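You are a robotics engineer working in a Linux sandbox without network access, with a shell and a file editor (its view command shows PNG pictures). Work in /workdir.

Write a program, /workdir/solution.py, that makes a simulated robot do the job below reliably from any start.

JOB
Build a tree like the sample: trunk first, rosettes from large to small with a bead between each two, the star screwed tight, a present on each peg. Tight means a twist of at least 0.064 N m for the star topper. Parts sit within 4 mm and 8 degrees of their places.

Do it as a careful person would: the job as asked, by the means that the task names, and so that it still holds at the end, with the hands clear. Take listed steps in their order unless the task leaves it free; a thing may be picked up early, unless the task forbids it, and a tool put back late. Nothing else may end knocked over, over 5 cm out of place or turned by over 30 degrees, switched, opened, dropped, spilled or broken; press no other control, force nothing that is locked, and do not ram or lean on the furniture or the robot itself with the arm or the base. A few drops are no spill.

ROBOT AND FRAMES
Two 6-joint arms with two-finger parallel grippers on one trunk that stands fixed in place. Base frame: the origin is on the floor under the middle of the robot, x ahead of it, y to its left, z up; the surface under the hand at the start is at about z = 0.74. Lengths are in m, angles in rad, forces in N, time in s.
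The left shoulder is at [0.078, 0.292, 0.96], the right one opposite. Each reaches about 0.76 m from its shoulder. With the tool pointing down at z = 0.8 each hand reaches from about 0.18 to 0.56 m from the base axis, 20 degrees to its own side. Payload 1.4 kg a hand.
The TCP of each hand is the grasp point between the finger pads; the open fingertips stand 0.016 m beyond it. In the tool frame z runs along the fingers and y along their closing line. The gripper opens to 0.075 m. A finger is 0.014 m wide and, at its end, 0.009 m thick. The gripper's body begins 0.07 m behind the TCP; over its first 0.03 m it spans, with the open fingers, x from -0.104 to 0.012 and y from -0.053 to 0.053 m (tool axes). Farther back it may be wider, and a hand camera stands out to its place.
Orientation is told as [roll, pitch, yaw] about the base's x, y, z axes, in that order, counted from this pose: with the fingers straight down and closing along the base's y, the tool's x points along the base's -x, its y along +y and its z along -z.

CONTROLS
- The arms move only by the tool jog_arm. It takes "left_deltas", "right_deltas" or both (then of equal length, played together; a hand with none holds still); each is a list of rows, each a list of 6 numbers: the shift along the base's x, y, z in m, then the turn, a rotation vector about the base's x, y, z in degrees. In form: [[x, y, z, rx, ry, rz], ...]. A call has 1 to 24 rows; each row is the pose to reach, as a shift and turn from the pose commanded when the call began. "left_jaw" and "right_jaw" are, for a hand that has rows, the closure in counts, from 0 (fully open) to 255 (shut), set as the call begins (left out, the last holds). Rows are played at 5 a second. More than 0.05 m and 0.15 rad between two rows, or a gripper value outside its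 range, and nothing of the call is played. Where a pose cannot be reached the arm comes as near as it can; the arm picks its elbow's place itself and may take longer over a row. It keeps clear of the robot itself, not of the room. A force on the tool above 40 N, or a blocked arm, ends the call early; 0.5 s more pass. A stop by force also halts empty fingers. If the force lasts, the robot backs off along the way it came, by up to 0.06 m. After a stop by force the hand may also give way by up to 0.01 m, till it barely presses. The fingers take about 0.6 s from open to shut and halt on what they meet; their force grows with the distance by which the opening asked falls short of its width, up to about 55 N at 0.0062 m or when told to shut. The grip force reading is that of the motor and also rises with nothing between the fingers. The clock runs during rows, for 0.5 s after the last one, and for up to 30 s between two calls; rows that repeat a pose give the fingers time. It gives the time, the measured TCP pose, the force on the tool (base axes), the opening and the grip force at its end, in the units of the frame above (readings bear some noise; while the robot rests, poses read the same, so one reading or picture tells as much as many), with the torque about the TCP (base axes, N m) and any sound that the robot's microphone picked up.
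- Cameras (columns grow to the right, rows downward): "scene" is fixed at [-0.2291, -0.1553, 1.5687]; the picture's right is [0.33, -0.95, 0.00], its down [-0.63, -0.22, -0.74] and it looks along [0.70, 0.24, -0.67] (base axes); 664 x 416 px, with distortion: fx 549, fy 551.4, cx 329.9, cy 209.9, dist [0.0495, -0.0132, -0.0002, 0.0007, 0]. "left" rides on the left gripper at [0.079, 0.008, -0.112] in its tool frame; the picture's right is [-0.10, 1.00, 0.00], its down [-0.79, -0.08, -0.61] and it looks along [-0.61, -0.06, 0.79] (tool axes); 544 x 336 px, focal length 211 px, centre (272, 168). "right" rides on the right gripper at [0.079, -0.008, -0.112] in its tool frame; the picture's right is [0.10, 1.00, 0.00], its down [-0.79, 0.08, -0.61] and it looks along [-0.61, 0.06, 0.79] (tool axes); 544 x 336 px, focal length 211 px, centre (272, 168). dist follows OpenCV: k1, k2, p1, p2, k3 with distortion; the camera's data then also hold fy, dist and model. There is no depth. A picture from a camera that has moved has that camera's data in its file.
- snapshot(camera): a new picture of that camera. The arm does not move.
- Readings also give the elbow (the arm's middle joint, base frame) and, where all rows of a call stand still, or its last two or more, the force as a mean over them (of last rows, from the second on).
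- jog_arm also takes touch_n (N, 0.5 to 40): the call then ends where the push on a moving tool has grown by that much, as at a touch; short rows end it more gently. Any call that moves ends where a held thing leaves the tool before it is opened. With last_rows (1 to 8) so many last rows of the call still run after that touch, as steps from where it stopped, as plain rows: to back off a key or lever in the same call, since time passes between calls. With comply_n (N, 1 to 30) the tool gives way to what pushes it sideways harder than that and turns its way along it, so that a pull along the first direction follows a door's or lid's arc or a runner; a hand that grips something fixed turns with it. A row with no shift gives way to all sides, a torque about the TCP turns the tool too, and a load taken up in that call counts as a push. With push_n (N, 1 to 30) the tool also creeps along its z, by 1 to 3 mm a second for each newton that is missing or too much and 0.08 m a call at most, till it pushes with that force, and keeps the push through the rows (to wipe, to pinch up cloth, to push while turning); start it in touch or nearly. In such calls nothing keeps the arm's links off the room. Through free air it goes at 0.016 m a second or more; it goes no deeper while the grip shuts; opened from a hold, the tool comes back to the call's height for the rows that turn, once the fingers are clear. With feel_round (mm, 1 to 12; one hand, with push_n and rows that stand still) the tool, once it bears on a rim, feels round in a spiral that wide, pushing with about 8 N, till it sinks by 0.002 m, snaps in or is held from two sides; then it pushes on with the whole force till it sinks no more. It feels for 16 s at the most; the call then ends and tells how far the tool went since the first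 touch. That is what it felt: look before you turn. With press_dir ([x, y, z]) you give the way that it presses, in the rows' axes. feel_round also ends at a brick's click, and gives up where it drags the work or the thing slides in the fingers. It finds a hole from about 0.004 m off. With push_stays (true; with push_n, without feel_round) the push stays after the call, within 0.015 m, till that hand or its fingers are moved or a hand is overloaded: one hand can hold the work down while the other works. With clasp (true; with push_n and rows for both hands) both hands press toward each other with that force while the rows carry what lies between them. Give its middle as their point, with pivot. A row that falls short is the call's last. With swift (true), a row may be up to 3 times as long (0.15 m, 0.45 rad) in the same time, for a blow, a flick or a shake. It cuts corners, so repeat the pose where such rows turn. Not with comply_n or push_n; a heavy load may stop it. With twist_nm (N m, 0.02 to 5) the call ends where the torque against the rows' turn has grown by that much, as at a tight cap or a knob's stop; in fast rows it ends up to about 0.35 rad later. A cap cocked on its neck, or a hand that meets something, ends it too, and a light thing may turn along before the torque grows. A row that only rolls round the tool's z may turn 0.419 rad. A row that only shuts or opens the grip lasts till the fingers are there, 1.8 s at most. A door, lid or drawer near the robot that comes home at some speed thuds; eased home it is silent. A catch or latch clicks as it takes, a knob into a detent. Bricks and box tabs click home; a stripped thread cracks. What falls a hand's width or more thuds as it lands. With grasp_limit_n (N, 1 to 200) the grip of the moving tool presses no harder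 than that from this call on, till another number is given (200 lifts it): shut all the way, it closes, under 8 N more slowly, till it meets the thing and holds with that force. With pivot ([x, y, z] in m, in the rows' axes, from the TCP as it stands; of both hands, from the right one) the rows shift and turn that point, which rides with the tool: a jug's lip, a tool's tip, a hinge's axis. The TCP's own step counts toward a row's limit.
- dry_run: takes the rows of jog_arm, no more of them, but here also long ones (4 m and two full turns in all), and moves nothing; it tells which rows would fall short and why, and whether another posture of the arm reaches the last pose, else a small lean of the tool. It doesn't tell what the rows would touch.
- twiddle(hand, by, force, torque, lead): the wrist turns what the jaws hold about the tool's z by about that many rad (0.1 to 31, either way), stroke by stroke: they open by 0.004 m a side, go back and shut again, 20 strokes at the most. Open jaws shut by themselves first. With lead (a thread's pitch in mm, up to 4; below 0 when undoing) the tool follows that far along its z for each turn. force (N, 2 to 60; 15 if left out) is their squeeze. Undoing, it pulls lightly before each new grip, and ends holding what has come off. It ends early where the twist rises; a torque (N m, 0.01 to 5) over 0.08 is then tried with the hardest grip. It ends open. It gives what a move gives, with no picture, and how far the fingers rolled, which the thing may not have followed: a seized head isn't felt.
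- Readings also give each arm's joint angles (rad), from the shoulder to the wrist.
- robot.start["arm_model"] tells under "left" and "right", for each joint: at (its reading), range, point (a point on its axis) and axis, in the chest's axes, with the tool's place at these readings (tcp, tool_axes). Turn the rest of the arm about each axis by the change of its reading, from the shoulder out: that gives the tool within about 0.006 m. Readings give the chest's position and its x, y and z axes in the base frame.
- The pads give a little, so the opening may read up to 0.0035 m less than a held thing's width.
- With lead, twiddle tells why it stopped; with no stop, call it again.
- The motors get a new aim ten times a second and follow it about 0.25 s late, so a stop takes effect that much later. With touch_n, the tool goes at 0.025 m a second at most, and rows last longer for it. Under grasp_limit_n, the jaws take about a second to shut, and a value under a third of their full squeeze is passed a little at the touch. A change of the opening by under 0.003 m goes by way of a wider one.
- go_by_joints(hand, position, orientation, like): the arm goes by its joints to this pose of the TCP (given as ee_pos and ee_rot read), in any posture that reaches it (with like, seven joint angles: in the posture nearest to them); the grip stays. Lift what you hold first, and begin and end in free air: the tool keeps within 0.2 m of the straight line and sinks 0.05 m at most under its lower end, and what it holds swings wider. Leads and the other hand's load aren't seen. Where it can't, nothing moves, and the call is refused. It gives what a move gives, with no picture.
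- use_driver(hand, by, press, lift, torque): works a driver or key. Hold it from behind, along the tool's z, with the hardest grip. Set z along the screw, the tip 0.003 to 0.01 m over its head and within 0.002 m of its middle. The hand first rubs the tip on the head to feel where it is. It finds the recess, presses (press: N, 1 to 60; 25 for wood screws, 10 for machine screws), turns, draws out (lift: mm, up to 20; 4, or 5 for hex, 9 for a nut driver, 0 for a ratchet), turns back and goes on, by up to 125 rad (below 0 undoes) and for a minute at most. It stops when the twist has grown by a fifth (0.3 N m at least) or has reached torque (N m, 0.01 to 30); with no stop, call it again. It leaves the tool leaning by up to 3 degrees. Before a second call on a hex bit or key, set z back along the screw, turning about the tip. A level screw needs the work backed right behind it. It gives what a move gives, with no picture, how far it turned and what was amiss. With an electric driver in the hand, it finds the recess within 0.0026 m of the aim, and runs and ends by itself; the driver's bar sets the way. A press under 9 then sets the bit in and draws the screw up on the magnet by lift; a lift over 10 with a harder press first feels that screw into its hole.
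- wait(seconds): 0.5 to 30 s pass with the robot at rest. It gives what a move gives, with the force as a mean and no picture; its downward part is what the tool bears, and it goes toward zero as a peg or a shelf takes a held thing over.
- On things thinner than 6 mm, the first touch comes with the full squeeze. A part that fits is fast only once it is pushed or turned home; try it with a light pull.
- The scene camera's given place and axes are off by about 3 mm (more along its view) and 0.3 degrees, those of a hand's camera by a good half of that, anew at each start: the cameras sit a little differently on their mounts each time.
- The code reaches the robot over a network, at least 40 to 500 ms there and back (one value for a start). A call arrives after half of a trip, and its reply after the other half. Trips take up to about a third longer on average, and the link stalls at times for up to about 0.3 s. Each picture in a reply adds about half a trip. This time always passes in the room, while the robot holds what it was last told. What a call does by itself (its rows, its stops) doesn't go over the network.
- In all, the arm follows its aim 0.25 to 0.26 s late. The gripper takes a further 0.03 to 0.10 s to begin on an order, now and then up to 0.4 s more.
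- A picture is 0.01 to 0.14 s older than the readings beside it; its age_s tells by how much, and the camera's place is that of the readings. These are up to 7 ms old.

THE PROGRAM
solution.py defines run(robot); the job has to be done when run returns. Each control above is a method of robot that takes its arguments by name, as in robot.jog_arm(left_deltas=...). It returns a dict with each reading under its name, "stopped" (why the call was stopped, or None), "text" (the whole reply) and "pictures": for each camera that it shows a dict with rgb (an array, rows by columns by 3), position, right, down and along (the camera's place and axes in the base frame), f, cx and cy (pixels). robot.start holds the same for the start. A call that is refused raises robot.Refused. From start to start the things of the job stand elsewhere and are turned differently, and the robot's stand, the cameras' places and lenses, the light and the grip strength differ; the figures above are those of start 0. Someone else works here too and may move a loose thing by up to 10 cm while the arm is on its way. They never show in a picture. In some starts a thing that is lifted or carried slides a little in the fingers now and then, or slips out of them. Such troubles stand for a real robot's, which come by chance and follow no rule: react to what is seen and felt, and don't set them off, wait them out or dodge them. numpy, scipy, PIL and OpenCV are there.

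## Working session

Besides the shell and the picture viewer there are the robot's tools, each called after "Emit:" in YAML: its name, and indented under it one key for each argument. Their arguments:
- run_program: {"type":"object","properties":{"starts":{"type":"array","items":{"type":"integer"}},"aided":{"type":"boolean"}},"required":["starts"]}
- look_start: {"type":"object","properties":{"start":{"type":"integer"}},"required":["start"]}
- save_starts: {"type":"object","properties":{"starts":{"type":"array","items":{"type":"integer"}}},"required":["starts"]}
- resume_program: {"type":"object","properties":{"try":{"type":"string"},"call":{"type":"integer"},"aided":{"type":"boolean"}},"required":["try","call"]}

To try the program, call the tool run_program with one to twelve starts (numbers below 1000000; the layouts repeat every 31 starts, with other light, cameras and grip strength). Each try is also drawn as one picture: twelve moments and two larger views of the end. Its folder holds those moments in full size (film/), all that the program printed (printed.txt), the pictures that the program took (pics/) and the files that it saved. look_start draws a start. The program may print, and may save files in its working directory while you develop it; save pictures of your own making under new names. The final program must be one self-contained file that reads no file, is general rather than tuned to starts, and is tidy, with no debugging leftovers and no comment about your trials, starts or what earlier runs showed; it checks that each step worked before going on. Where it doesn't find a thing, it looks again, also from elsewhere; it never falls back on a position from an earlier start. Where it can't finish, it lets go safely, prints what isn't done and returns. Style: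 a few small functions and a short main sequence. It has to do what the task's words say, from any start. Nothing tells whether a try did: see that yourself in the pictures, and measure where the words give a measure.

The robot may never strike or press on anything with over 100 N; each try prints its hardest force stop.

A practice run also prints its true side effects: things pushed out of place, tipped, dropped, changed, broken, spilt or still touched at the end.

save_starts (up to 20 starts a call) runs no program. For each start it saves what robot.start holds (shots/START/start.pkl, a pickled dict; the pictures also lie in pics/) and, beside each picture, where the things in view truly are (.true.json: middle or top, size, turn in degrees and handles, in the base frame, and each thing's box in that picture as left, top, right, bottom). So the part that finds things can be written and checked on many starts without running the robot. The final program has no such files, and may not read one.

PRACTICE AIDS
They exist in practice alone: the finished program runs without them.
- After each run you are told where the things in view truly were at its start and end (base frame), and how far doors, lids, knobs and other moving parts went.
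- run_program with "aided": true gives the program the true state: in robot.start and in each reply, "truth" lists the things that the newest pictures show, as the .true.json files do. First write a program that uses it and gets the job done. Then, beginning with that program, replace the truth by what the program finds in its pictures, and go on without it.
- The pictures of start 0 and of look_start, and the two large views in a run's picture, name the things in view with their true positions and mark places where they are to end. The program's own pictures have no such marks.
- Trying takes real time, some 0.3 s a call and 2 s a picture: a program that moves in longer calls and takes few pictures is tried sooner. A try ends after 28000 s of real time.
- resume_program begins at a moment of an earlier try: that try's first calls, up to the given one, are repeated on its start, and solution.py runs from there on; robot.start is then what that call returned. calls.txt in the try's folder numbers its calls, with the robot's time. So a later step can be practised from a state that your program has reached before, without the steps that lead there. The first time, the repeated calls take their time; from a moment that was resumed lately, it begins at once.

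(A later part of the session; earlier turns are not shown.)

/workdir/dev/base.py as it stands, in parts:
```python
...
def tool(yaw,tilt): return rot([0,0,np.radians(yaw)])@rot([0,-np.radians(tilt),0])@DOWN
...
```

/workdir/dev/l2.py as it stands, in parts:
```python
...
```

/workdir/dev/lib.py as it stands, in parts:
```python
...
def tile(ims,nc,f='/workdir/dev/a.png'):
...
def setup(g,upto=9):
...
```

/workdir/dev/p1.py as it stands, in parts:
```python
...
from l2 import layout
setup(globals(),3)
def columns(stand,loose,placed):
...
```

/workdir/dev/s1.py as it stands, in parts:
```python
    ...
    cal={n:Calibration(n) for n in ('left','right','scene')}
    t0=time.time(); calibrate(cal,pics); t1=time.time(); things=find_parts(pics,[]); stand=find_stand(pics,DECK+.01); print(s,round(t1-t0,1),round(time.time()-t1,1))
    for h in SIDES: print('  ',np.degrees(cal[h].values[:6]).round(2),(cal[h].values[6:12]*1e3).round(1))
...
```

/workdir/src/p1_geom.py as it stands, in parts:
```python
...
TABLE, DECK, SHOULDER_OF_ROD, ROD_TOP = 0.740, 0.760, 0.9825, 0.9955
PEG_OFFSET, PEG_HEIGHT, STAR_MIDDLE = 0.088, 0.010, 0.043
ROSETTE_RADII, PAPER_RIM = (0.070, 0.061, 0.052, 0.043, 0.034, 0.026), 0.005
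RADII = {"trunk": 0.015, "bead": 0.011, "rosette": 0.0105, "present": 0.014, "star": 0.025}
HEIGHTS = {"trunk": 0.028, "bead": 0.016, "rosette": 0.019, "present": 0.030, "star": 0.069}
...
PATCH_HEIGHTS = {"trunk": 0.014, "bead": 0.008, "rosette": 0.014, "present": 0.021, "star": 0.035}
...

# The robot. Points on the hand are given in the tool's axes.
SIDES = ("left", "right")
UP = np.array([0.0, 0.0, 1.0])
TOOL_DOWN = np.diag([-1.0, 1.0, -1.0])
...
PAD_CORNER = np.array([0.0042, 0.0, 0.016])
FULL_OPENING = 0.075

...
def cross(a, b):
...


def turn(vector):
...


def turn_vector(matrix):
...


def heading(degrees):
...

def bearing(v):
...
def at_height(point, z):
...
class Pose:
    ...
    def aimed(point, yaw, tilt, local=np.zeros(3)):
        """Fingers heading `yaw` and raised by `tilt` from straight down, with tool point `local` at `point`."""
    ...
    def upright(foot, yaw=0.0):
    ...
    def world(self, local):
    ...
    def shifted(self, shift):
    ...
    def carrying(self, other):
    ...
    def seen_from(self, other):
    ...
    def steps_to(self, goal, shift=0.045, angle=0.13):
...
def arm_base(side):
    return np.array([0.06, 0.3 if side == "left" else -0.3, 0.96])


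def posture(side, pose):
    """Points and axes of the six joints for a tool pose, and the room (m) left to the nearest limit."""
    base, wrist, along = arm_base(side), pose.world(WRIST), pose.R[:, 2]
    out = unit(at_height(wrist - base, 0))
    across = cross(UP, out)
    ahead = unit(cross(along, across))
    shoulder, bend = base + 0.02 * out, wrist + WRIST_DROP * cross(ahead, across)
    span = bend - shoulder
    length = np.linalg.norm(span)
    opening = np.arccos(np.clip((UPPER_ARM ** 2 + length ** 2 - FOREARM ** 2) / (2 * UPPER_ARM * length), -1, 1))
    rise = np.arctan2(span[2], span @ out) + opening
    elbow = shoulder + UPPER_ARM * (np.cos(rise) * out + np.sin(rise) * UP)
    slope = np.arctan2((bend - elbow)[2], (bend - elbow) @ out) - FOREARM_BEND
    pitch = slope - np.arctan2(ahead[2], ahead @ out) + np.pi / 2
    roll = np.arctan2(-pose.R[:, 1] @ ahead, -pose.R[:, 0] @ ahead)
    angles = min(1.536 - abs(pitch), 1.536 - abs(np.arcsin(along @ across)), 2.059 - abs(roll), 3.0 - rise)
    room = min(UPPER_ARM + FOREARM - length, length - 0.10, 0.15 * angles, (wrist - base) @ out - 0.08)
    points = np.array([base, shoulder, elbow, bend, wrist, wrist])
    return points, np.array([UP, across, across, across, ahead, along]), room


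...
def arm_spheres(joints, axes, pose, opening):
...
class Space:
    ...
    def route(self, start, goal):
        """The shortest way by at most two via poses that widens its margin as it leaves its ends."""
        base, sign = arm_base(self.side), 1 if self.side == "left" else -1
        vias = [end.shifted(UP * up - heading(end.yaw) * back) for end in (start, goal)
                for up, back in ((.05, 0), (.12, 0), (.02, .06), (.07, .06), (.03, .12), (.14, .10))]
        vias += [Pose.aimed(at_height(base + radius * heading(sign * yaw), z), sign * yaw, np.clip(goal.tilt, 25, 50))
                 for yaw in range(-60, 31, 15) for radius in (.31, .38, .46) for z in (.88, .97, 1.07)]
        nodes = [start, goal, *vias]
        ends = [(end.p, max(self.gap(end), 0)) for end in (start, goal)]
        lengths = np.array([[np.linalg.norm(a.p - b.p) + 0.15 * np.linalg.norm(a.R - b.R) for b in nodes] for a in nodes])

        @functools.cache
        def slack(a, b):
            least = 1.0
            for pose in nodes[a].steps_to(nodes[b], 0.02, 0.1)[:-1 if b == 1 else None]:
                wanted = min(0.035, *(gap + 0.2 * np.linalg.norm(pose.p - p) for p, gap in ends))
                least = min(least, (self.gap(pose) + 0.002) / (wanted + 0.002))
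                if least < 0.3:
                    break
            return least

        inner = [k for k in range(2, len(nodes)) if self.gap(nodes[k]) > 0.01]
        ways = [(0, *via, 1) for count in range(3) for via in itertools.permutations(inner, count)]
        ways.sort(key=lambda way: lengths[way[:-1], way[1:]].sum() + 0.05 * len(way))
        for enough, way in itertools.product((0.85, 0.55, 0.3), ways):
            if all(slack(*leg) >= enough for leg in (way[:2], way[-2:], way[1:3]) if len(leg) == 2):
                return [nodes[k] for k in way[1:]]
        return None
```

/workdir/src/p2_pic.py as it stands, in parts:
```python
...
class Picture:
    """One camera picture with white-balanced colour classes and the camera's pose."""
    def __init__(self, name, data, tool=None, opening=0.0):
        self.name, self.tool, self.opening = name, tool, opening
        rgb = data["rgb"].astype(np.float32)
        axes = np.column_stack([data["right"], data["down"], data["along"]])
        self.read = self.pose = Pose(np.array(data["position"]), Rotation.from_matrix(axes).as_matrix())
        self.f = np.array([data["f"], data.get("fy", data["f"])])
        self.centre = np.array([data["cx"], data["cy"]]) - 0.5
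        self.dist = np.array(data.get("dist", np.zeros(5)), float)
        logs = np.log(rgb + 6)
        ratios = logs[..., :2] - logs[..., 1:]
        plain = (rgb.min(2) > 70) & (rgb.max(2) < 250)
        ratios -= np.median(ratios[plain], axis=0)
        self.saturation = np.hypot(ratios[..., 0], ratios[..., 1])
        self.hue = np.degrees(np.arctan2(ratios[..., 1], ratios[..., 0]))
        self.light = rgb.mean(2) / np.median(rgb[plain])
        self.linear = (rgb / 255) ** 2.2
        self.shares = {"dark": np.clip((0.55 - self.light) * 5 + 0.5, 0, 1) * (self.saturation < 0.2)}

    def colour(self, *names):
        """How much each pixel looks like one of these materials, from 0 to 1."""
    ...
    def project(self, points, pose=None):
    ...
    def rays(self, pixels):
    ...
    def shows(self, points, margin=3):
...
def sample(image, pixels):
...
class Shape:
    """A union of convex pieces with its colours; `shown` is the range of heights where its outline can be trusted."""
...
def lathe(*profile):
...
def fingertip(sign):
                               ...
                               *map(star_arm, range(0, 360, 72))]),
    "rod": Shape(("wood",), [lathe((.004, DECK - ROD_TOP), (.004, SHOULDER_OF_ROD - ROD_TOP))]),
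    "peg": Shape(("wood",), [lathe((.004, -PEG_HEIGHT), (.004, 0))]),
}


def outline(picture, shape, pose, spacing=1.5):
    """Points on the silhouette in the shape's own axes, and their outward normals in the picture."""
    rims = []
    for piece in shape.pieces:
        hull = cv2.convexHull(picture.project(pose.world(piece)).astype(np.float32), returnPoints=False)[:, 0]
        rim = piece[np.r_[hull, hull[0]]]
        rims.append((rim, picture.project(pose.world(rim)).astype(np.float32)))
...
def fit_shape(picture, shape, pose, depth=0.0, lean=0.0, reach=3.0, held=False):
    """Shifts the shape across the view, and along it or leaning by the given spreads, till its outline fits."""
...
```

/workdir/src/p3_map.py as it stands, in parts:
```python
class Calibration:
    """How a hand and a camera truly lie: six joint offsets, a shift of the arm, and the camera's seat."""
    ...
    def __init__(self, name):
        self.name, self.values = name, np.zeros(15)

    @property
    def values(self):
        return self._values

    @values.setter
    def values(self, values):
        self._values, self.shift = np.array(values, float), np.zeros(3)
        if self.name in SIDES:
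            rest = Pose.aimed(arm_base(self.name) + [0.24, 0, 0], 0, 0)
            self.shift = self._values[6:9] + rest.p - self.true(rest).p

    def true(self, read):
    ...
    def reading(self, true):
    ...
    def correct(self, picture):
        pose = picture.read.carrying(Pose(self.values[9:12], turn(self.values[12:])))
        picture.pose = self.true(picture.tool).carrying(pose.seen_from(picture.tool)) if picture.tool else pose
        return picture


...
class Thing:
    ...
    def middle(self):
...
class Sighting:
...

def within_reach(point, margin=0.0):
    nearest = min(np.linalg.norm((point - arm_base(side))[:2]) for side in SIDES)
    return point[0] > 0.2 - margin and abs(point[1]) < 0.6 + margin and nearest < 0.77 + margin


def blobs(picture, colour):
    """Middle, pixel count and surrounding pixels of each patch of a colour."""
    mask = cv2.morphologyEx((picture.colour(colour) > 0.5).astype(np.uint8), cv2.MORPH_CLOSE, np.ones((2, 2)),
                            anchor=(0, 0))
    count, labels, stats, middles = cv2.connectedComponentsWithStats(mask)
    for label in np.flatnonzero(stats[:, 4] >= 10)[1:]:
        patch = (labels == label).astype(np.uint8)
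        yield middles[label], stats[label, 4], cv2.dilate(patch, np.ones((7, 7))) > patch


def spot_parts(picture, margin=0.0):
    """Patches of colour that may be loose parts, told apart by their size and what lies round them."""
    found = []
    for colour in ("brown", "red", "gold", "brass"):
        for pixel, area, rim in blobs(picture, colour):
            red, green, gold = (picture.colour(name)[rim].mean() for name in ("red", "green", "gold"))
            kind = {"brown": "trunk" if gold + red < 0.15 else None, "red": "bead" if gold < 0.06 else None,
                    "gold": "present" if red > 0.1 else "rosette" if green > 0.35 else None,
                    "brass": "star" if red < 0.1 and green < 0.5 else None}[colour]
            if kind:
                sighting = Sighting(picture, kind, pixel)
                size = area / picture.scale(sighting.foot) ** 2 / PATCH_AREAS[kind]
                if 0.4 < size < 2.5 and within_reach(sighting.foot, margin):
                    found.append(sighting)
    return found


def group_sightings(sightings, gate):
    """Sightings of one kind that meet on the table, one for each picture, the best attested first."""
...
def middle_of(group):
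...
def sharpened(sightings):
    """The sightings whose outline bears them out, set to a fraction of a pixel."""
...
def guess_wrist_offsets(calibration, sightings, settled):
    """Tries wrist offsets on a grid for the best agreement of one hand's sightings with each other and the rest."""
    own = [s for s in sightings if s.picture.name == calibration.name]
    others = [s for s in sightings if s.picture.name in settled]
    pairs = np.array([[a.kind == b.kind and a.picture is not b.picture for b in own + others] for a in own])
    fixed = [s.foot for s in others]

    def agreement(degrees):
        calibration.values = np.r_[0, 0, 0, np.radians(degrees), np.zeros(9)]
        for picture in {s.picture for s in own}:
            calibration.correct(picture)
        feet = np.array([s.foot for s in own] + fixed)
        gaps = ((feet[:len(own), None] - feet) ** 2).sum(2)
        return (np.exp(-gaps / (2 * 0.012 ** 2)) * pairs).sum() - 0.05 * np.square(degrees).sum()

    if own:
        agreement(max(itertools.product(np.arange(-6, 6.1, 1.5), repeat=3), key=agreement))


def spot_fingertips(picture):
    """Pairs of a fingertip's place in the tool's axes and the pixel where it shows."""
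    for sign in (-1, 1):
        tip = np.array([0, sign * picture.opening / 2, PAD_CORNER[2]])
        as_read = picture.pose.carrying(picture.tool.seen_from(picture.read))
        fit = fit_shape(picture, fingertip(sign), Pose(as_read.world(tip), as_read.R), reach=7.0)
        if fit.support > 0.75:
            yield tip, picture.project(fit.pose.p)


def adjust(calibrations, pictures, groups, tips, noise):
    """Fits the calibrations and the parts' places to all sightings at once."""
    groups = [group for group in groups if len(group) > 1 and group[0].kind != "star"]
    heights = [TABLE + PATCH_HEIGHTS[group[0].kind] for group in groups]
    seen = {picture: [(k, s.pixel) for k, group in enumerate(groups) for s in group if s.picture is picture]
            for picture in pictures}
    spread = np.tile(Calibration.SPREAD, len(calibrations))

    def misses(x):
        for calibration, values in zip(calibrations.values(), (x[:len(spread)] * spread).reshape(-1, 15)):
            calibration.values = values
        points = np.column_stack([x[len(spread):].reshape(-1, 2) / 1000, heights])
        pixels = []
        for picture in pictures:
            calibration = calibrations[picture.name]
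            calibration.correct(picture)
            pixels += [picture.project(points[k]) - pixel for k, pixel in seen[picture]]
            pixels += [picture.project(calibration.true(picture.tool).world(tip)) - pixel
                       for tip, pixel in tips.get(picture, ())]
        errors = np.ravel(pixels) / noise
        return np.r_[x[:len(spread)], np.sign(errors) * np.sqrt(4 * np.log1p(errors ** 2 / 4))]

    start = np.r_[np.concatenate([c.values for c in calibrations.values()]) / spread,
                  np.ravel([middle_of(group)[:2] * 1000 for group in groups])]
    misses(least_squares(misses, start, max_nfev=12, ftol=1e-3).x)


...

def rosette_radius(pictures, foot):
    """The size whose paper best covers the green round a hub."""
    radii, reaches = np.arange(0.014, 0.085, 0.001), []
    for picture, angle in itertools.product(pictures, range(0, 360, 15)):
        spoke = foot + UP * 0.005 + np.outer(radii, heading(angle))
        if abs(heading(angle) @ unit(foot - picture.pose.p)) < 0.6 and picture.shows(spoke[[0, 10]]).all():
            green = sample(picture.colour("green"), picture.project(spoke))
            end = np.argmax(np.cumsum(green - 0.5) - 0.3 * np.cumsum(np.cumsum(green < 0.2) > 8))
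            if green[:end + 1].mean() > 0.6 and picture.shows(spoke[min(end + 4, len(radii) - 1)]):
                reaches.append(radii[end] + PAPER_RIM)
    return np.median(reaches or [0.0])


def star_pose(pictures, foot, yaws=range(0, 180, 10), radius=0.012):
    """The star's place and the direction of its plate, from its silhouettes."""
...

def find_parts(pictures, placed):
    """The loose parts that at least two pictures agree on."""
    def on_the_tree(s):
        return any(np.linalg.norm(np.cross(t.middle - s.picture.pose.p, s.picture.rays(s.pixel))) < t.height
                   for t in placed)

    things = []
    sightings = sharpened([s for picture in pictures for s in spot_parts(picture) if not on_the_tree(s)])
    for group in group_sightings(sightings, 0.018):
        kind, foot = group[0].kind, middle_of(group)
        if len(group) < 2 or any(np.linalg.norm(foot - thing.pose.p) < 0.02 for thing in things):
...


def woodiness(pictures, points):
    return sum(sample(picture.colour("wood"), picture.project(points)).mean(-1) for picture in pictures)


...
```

```bash
cd /workdir
python - <<'E'
s=open('/workdir/src/p3_map.py').read()
a=s.index('def within_reach'); b=s.index('def blobs')
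s=s[:a]+s[b:]
s=s.replace("def spot_parts(picture, margin=0.0):","def spot_parts(picture):")
s=s.replace("if 0.4 < size < 2.5 and within_reach(sighting.foot, margin):","if 0.4 < size < 2.5 and np.all(np.abs(sighting.foot[:2] - [0.52, 0]) < [0.38, 0.7]):")
a=s.index('def adjust'); b=s.index('def rosette_radius')
s=s[:a]+'''def adjust(calibrations, pictures, groups, tips, noise):
    """Fits the calibrations and the parts' places to all sightings at once."""
    groups = [group for group in groups if len(group) > 1 and group[0].kind != "star"]
    heights = [TABLE + PATCH_HEIGHTS[group[0].kind] for group in groups]
    seen = {picture: [(k, s.pixel) for k, group in enumerate(groups) for s in group if s.picture is picture]
            for picture in pictures}
    spread = np.tile(Calibration.SPREAD, len(calibrations))

    def misses(x):
        for calibration, values in zip(calibrations.values(), (x[:len(spread)] * spread).reshape(-1, 15)):
            if (calibration.values != values).any():
                calibration.set(values, pictures)
        points = np.column_stack([x[len(spread):].reshape(-1, 2) / 1000, heights])
        pixels = [picture.project(points[k]) - pixel for picture in pictures for k, pixel in seen[picture]]
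        pixels += [picture.project(picture.tool.world(tip)) - pixel for picture, tip, pixel in tips]
        errors = np.ravel(pixels) / noise
        return np.r_[x[:len(spread)], np.sign(errors) * np.sqrt(4 * np.log1p(errors ** 2 / 4))]

    start = np.r_[np.concatenate([c.values for c in calibrations.values()]) / spread,
                  np.ravel([middle_of(group)[:2] * 1000 for group in groups])]
    misses(least_squares(misses, start, max_nfev=12, ftol=1e-3).x)


'''+s[b:]
s=s.replace('''        self.name, self.values = name, np.zeros(15)

    @property
    def values(self):
        return self._values

    @values.setter
    def values(self, values):
        self._values, self.shift = np.array(values, float), np.zeros(3)
        if self.name in SIDES:
            rest = Pose.aimed(arm_base(self.name) + [0.24, 0, 0], 0, 0)
            self.shift = self._values[6:9] + rest.p - self.true(rest).p
''','''        self.name, self.values, self.shift = name, np.zeros(15), np.zeros(3)

    def set(self, values, pictures):
        self.values, self.shift = values, np.zeros(3)
        if self.name in SIDES:
            rest = Pose.aimed(arm_base(self.name) + [0.24, 0, 0], 0, 0)
            self.shift = values[6:9] + rest.p - self.true(rest).p
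        for picture in pictures:
            if picture.name == self.name:
                self.correct(picture)
''')
s=s.replace('''        pose = picture.read.carrying(Pose(self.values[9:12], turn(self.values[12:])))
        picture.pose = self.true(picture.tool).carrying(pose.seen_from(picture.tool)) if picture.tool else pose
        return picture
''','''        picture.pose = picture.read.carrying(Pose(self.values[9:12], turn(self.values[12:])))
        if self.name in SIDES:
            picture.tool = self.true(picture.read_tool)
            picture.pose = picture.tool.carrying(picture.pose.seen_from(picture.read_tool))
        return picture
''')
s=s.replace('''        calibration.values = np.r_[0, 0, 0, np.radians(degrees), np.zeros(9)]
        for picture in {s.picture for s in own}:
            calibration.correct(picture)
        feet = np.array([s.foot for s in own] + fixed)
''','''        calibration.set(np.r_[0, 0, 0, np.radians(degrees), np.zeros(9)], {s.picture for s in own})
        feet = np.array([s.foot for s in own] + fixed)
''')
s=s.replace('''        agreement(max(itertools.product(np.arange(-6, 6.1, 1.5), repeat=3), key=agreement))''','''        agreement(max(itertools.product(np.arange(-6.8, 6.9, 1.7), repeat=3), key=agreement))''')
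s=s.replace('''    """Pairs of a fingertip's place in the tool's axes and the pixel where it shows."""''','''    """Each fingertip's place in the tool's axes, and the pixel where it shows."""''')
s=s.replace('''        as_read = picture.pose.carrying(picture.tool.seen_from(picture.read))
        fit = fit_shape(picture, fingertip(sign), Pose(as_read.world(tip), as_read.R), reach=7.0)
        if fit.support > 0.75:
            yield tip, picture.project(fit.pose.p)''','''        fit = fit_shape(picture, fingertip(sign), Pose(picture.tool.world(tip), picture.tool.R), reach=7.0)
        if fit.support > 0.75:
            yield picture, tip, picture.project(fit.pose.p)''')
a=s.index('def find_parts'); b=s.index('def woodiness')
s=s[:a]+'''def find_parts(pictures, sightings):
    """The loose parts that at least two pictures agree on."""
    things = []
    for group in group_sightings(sightings, 0.018):
        kind, foot = group[0].kind, middle_of(group)
        if len(group) < 2 or any(np.linalg.norm(foot - thing.pose.p) < 0.02 for thing in things):
            continue
        pose = star_pose(pictures, foot) if kind == "star" else Pose.upright(foot)
        radius = rosette_radius(pictures, foot) if kind == "rosette" else RADII[kind]
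        if pose and radius:
            things.append(Thing(kind, pose, radius))
    return things


def evidence(pictures, colour, points):
    return sum(sample(picture.colour(colour), picture.project(points)).mean(-1) for picture in pictures)


def find_upright(pictures, colour, low, high, step, heights):
    """Where, between two corners, an upright line shows most of a colour; and how much."""
    grid = np.stack(np.meshgrid(*(np.arange(a, b, step) for a, b in zip(low, high)), 0), axis=-1).reshape(-1, 3)
    scores = np.concatenate([evidence(pictures, colour, part[:, None] + np.outer(np.linspace(*heights, 12), UP))
                             for part in np.array_split(grid, len(grid) // 20000 + 1)])
    top = (scores >= 0.9 * scores.max()) & (np.linalg.norm(grid - grid[scores.argmax()], axis=1) < 8 * step)
    return grid[top].mean(0), scores.max()


def find_stand(pictures, bare_from):
    """The stand's pose at the rod's tip, from the rod above `bare_from` and the two pegs."""
    near, _ = find_upright(pictures, "wood", (0.3, -0.3), (0.75, 0.3), 0.003, (bare_from, SHOULDER_OF_ROD))
    rod, score = find_upright(pictures, "wood", near[:2] - 0.006, near[:2] + 0.006, 0.0005, (bare_from, SHOULDER_OF_ROD))
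    yaws = np.arange(0, 180, 0.5)
    marks = evidence(pictures, "wood", np.array([
        [at_height(rod + sign * PEG_OFFSET * heading(yaw), DECK + share * PEG_HEIGHT)
         for sign in (-1, 1) for share in (0.3, 0.7)] for yaw in yaws]))
    return Pose.upright(at_height(rod, ROD_TOP), yaws[marks.argmax()]) if score > 1.2 and marks.max() > 0.7 else None


def find_sample(pictures, stand):
    """The foot of the sample tree, which stands behind the work."""
    return find_upright(pictures, "green", stand.p[:2] + [0.22, -0.4], stand.p[:2] + [0.55, 0.4], 0.006, (0.8, 0.92))[0]
'''
open('/workdir/src/p3_map.py','w').write(s)
s=open('/workdir/src/p2_pic.py').read()
s=s.replace("self.name, self.tool, self.opening = name, tool, opening","self.name, self.tool, self.read_tool, self.opening = name, tool, tool, opening")
s=s.replace('''    "rod": Shape(("wood",), [lathe((.004, DECK - ROD_TOP), (.004, SHOULDER_OF_ROD - ROD_TOP))]),
    "peg": Shape(("wood",), [lathe((.004, -PEG_HEIGHT), (.004, 0))]),
}
''','''    "peg": Shape(("wood",), [lathe((.004, -PEG_HEIGHT), (.004, 0))]),
}


def bare_rod(bare_from):
    """The rod down from its tip, as far as no part covers it."""
    shoulder, end = SHOULDER_OF_ROD - ROD_TOP, max(bare_from - ROD_TOP, -0.11)
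    wood = [lathe((.004, end), (.004, shoulder))] if end < shoulder - 0.005 else []
    return Shape(("wood", "brass"), wood + [lathe((.0028, shoulder), (.0028, 0))], (end + 0.004, 1))
''')
open('/workdir/src/p2_pic.py','w').write(s)
g=open('/workdir/src/p1_geom.py').read()
g=g.replace("ROSETTE_RADII, PAPER_RIM = (0.070, 0.061, 0.052, 0.043, 0.034, 0.026), 0.005","ROSETTE_RADII, PAPER_RIM, PAPER_TOP = (0.070, 0.061, 0.052, 0.043, 0.034, 0.026), 0.006, 0.010")
g=g.replace("FULL_OPENING = 0.075","CAMERA = np.array([0.079, 0.0, -0.112])\nFULL_OPENING = 0.075")
g=g.replace('''UP = np.array([0.0, 0.0, 1.0])''','''OTHER = {"left": "right", "right": "left"}
OUTWARD = {"left": 1, "right": -1}
UP = np.array([0.0, 0.0, 1.0])''')
g=g.replace('np.array([0.06, 0.3 if side == "left" else -0.3, 0.96])','np.array([0.06, 0.3 * OUTWARD[side], 0.96])')
g=g.replace('arm_base(self.side), 1 if self.side == "left" else -1','arm_base(self.side), OUTWARD[self.side]')
g=g.replace('''def posture(''','''def radial(side, point):
    """The heading from an arm's first joint to a point."""
    return bearing(point - arm_base(side))


def posture(''')
open('/workdir/src/p1_geom.py','w').write(g)
E
cat > src/p4_rig.py <<'E'


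class Trouble(Exception):
    """A step did not work; the message says what was seen or felt."""


class Hands:
    """The robot, moved in true poses. It tracks where each arm was told to be."""

    def __init__(self, robot):
        self.robot, self.state = robot, robot.start
        self.calibrations = {name: Calibration(name) for name in (*SIDES, "scene")}
        self.told = {side: self.read(side) for side in SIDES}

    def read(self, side):
        angles = self.state[side + "_ee_rot"]
        return Pose(np.array(self.state[side + "_ee_pos"]), Rotation.from_euler("xyz", angles).as_matrix() @ TOOL_DOWN)

    def pose(self, side):
        return self.calibrations[side].true(self.read(side))

    def aim(self, side):
        return self.calibrations[side].true(self.told[side])

    def opening(self, side):
        return self.state[side + "_gripper_width"]

    def spheres(self, side):
        pose = self.pose(side)
        return arm_spheres(*posture(side, pose)[:2], pose, self.opening(side))

    def snap(self, name):
        data = self.robot.snapshot(camera=name)["pictures"][name]
        hand = (self.read(name), self.opening(name)) if name in SIDES else ()
        return self.calibrations[name].correct(Picture(name, data, *hand))

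    def play(self, side, poses, step=0.04, angle=0.13, opening=None, **options):
        """Moves through the poses; returns why the arm stopped short of the last, if it did."""
        rows = [self.told[side]]
        for pose in poses:
            rows += rows[-1].steps_to(self.calibrations[side].reading(pose), step, angle)
        if opening is not None:
            options[side + "_jaw"] = int(np.clip(round(255 * (1 - opening / FULL_OPENING)), 0, 255))
        for first in range(1, len(rows), 24):
            told, batch = self.told[side], rows[first:first + 24]
            deltas = [np.r_[row.p - told.p, np.degrees(turn_vector(row.R @ told.R.T))].tolist() for row in batch]
            self.state = self.robot.jog_arm(**{side + "_deltas": deltas}, **options)
            stop = self.state["stopped"] or next((key for key in self.state if "out of reach" in key), None)
            self.told[side] = self.read(side) if stop else batch[-1]
            if stop:
                return stop
        return None

    def move(self, side, *poses, **options):
        stop = self.play(side, poses, **options)
        if stop:
            raise Trouble(f"the {side} arm stopped: {stop}")

    def trust_reading(self, side, share=1.0):
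        """Takes a share of the arm's lag in free air as lasting, so that the next move makes up for it."""
        told, read = self.told[side], self.read(side)
        self.told[side] = Pose(told.p + share * (read.p - told.p), turn(share * turn_vector(read.R @ told.R.T)) @ told.R)

    def settle(self, side, goal, tolerance, point=PAD_CORNER):
        """Nudges the arm till a point of the tool lies within (sideways, vertical) limits of its goal."""
        for _ in range(5):
            miss = self.pose(side).world(point) - goal.world(point)
            if np.linalg.norm(miss[:2]) < tolerance[0] and abs(miss[2]) < tolerance[1]:
                break
            self.told[side] = self.told[side].shifted(miss * [0.9, 0.9, 0.7])
            self.move(side, goal)

    def set_fingers(self, side, opening, force=None):
        options = {"grasp_limit_n": force} if force else {}
        self.play(side, [self.aim(side)] * (5 if force else 2), opening=opening, **options)
        return self.opening(side)


class Bench:
    """What is known of the work: the stand, the sample, the loose parts and those in place."""

    def __init__(self):
        self.stand = self.sample = self.table = None
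        self.loose, self.tree, self.presents = [], [], {}

    @property
    def stack_top(self):
        return DECK + sum(part.height for part in self.tree)

    def peg(self, side):
        """The pose of the top of the peg on one arm's side."""
        tops = [self.stand.world(np.array([sign * PEG_OFFSET, 0, DECK + PEG_HEIGHT - ROD_TOP])) for sign in (-1, 1)]
        return Pose.upright(max(tops, key=lambda top: top[1] * OUTWARD[side]))

    def shift_stand(self, stand):
        for part in [*self.tree, *self.presents.values()]:
            part.pose = stand.carrying(part.pose.seen_from(self.stand))
        self.stand = stand

    def whole_tree(self):
        feet = DECK + np.cumsum([0] + [HEIGHTS[kind] for kind, _ in TREE])
        return [Thing(kind, Pose.upright(at_height(self.stand.p, z)), radius) for (kind, radius), z in zip(TREE, feet)]

    def columns(self, things):
        """The robot's body, the room and the given things as upright cylinders (x, y, radius, top)."""
        columns = [(-99.84, 0, 100, 0.875), *((*arm_base(side)[:2], 0.07, 1.04) for side in SIDES)]
        if self.stand:
            deck = [(x, 0, .061) for x in (-.048, 0, .048)] + [(x, y, .025) for x in (-.083, .083) for y in (-.035, .035)]
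            columns += [(*self.stand.world(np.array([x, y, 0]))[:2], radius, DECK) for x, y, radius in deck]
            columns += [(*self.stand.p[:2], 0.004, ROD_TOP), (*self.sample[:2], 0.11, 0.8), (*self.sample[:2], 0.06, 1.06)]
            columns += [(0.5, sign * (100 + max(0.52, (sign * self.table[:, 1]).max() + 0.08)), 100, 2) for sign in (-1, 1)]
        for thing in things:
            top = thing.middle[2] + thing.height / 2
            if thing.kind == "rosette":
                columns.append((*thing.middle[:2], thing.radius, top - thing.height + PAPER_TOP))
            columns.append((*thing.middle[:2], RADII[thing.kind], top))
        return np.array(columns)

    def things(self, without=None):
        return [thing for thing in [*self.loose, *self.tree, *self.presents.values()] if thing is not without]

    def may_be_loose(self, sighting):
        """False for what shows of the sample, of the parts in place, or of other work."""
        foot, ray = sighting.foot, sighting.picture.rays(sighting.pixel)
        hidden = any(np.linalg.norm(cross(part.middle - sighting.picture.pose.p, ray)) < part.height * 0.8
                     for part in [*self.tree, *self.presents.values()])
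        return (not hidden and np.linalg.norm((foot - self.sample)[:2]) > 0.135 and foot[0] < self.sample[0]
                and abs(foot[1] - self.stand.p[1]) < 0.58)

    def sightings(self, pictures):
        return sharpened([s for picture in pictures for s in spot_parts(picture) if self.may_be_loose(s)])

    def calibrate(self, calibrations, pictures):
        """Learns the arms' and cameras' errors from the first pictures; False if they don't show the stand."""
        sightings = [s for picture in pictures for s in spot_parts(picture)]
        guess_wrist_offsets(calibrations["left"], sightings, ["scene"])
        guess_wrist_offsets(calibrations["right"], sightings, ["scene", "left"])
        tips = [tip for picture in pictures if picture.name in SIDES for tip in spot_fingertips(picture)]
        adjust(calibrations, pictures, group_sightings(sightings, 0.025), tips, noise=1.5)
        for noise in (0.8, 0.3):
            self.stand = find_stand(pictures, DECK + 0.01)
            if not self.stand:
                return False
            self.sample = find_sample(pictures, self.stand)
            adjust(calibrations, pictures, group_sightings(self.sightings(pictures), 0.02), tips, noise)
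        return True

    def update(self, pictures):
        stand = find_stand(pictures, self.stack_top + 0.005) if self.stack_top < SHOULDER_OF_ROD - 0.03 else None
        if stand:
            self.shift_stand(stand)
        self.loose = find_parts(pictures, self.sightings(pictures))
        if self.table is None:
            self.table = np.array([self.stand.p[:2], *(thing.pose.p[:2] for thing in self.loose)])
E
python - <<'E'
g=open('/workdir/src/p1_geom.py').read()
g=g.replace('''
# The robot.''','''TREE = [("trunk", RADII["trunk"]),
        *[part for radius in ROSETTE_RADII for part in (("rosette", radius), ("bead", RADII["bead"]))][:-1],
        ("star", RADII["star"])]

# The robot.''')
open('/workdir/src/p1_geom.py','w').write(g)
s=open('/workdir/dev/s1.py').read()
s=s.replace("setup(globals(),3)","setup(globals(),4)").replace("calibrate(cal,pics); t1=time.time(); things=find_parts(pics,[]); stand=find_stand(pics,DECK+.01);","B=Bench(); B.calibrate(cal,pics); t1=time.time(); B.update(pics); things=B.loose; stand=B.stand; print(B.sample);")
open('/workdir/dev/s1.py','w').write(s)
E
python dev/s1.py
```

```text
[ 0.8174 -0.0839  0.    ]
3 17.8 2.9
   [-0.66 -0.58 -0.31 -2.3   1.48 -2.86] [-0.9 -1.3 -3.  -0.6  1.  -2.7]
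   [-0.13  0.86  0.02 -2.99  1.36  0.73] [ 0.8 -0.9 -4.1  1.2  0.6 -1.8]
   stand (array([-3.3, -0.1]), np.float64(0.0))
   mean [-4.5  0.4] sd [1.4 1.4] r70:-2.0 r61:-0.0 r52:-1.0 r43:-0.0 r34:-1.0 r26:-0.0 star yaw -7
   cam err left [ 0.5 -0.2 -0.9 -0.2  0.1 -0.1] [0.7 0.4 1.1 0.1 0.2 0. ]
   cam err right [-3.   3.3 -4.8  0.1  0.2 -0.1] [1.9 0.7 0.9 0.1 0.2 0. ]
[ 0.8954 -0.0387  0.    ]
5 11.9 3.0
   [-0.05  0.44  0.22  2.93  0.12  0.77] [-1.3  0.4  0.4 -0.5  1.9 -0.5]
   [-0.5   0.65  0.03 -0.61  2.73 -1.31] [-0.6  1.1 -1.2  0.8  0.7 -1.8]
   stand (array([-2.3, -0.1]), np.float64(0.0))
   mean [-4.4 -0.4] sd [0.9 0.7] r70:-1.0 r61:+1.0 r52:-0.0 r43:+1.0 r34:-0.0 r26:-0.0 star yaw -1
   cam err left [-6.1  1.9 -2.2 -0.3 -0.2 -0. ] [1.3 0.6 0.5 0.1 0.2 0. ]
   cam err right [-5.2 -0.9 -0.4  0.2 -0.4  0.1] [0.5 0.3 1.1 0.1 0.1 0. ]
[ 0.7626 -0.1922  0.    ]
7 12.2 2.8
   [ 0.03 -0.21 -0.13  1.38 -0.31  0.1 ] [-3.3 -0.2 -1.2  0.1  1.4 -1.2]
   [ 0.04  0.38  0.06  1.43 -0.78  0.79] [-2.8 -1.9 -2.   1.1  0.4 -4. ]
   stand (array([-2.3, -1. ]), np.float64(0.0))
   mean [-3.6 -1.2] sd [0.3 0.4] r70:-1.0 r61:+1.0 r52:-0.0 r43:+1.0 r34:-0.0 r26:+1.0 star yaw -5
   cam err left [-1.6 -1.4 -0.8 -0.1 -0.1 -0.1] [0.2 0.3 0.4 0.  0.1 0. ]
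   cam err right [-5.1 -3.  -0.7  0.1 -0.1 -0.1] [1.1 0.8 0.8 0.  0.1 0. ]
[ 0.8085 -0.1421  0.    ]
8 11.4 3.0
   [-0.29  0.73  0.22  2.25  1.72 -1.36] [ 0.4  5.2  3.6  0.2  0.5 -4.2]
   [-0.06  0.66  0.16 -1.38  0.83 -0.48] [ 2.  -1.3 -0.6  1.1  1.3 -1.1]
   stand (array([3.1, 2.7]), np.float64(0.5))
   mean [1.6 3.2] sd [0.6 0.9] r70:-1.0 r61:-0.0 r52:-0.0 r43:+1.0 r34:-0.0 r26:-0.0 star yaw +4
   cam err left [-4.   6.5 -0.2 -0.2 -0.5  0.3] [1.5 0.7 0.5 0.1 0.1 0. ]
   cam err right [ 0.3  1.9 -0.2  0.   0.2  0.2] [1.2 0.5 1.3 0.  0.1 0. ]
```

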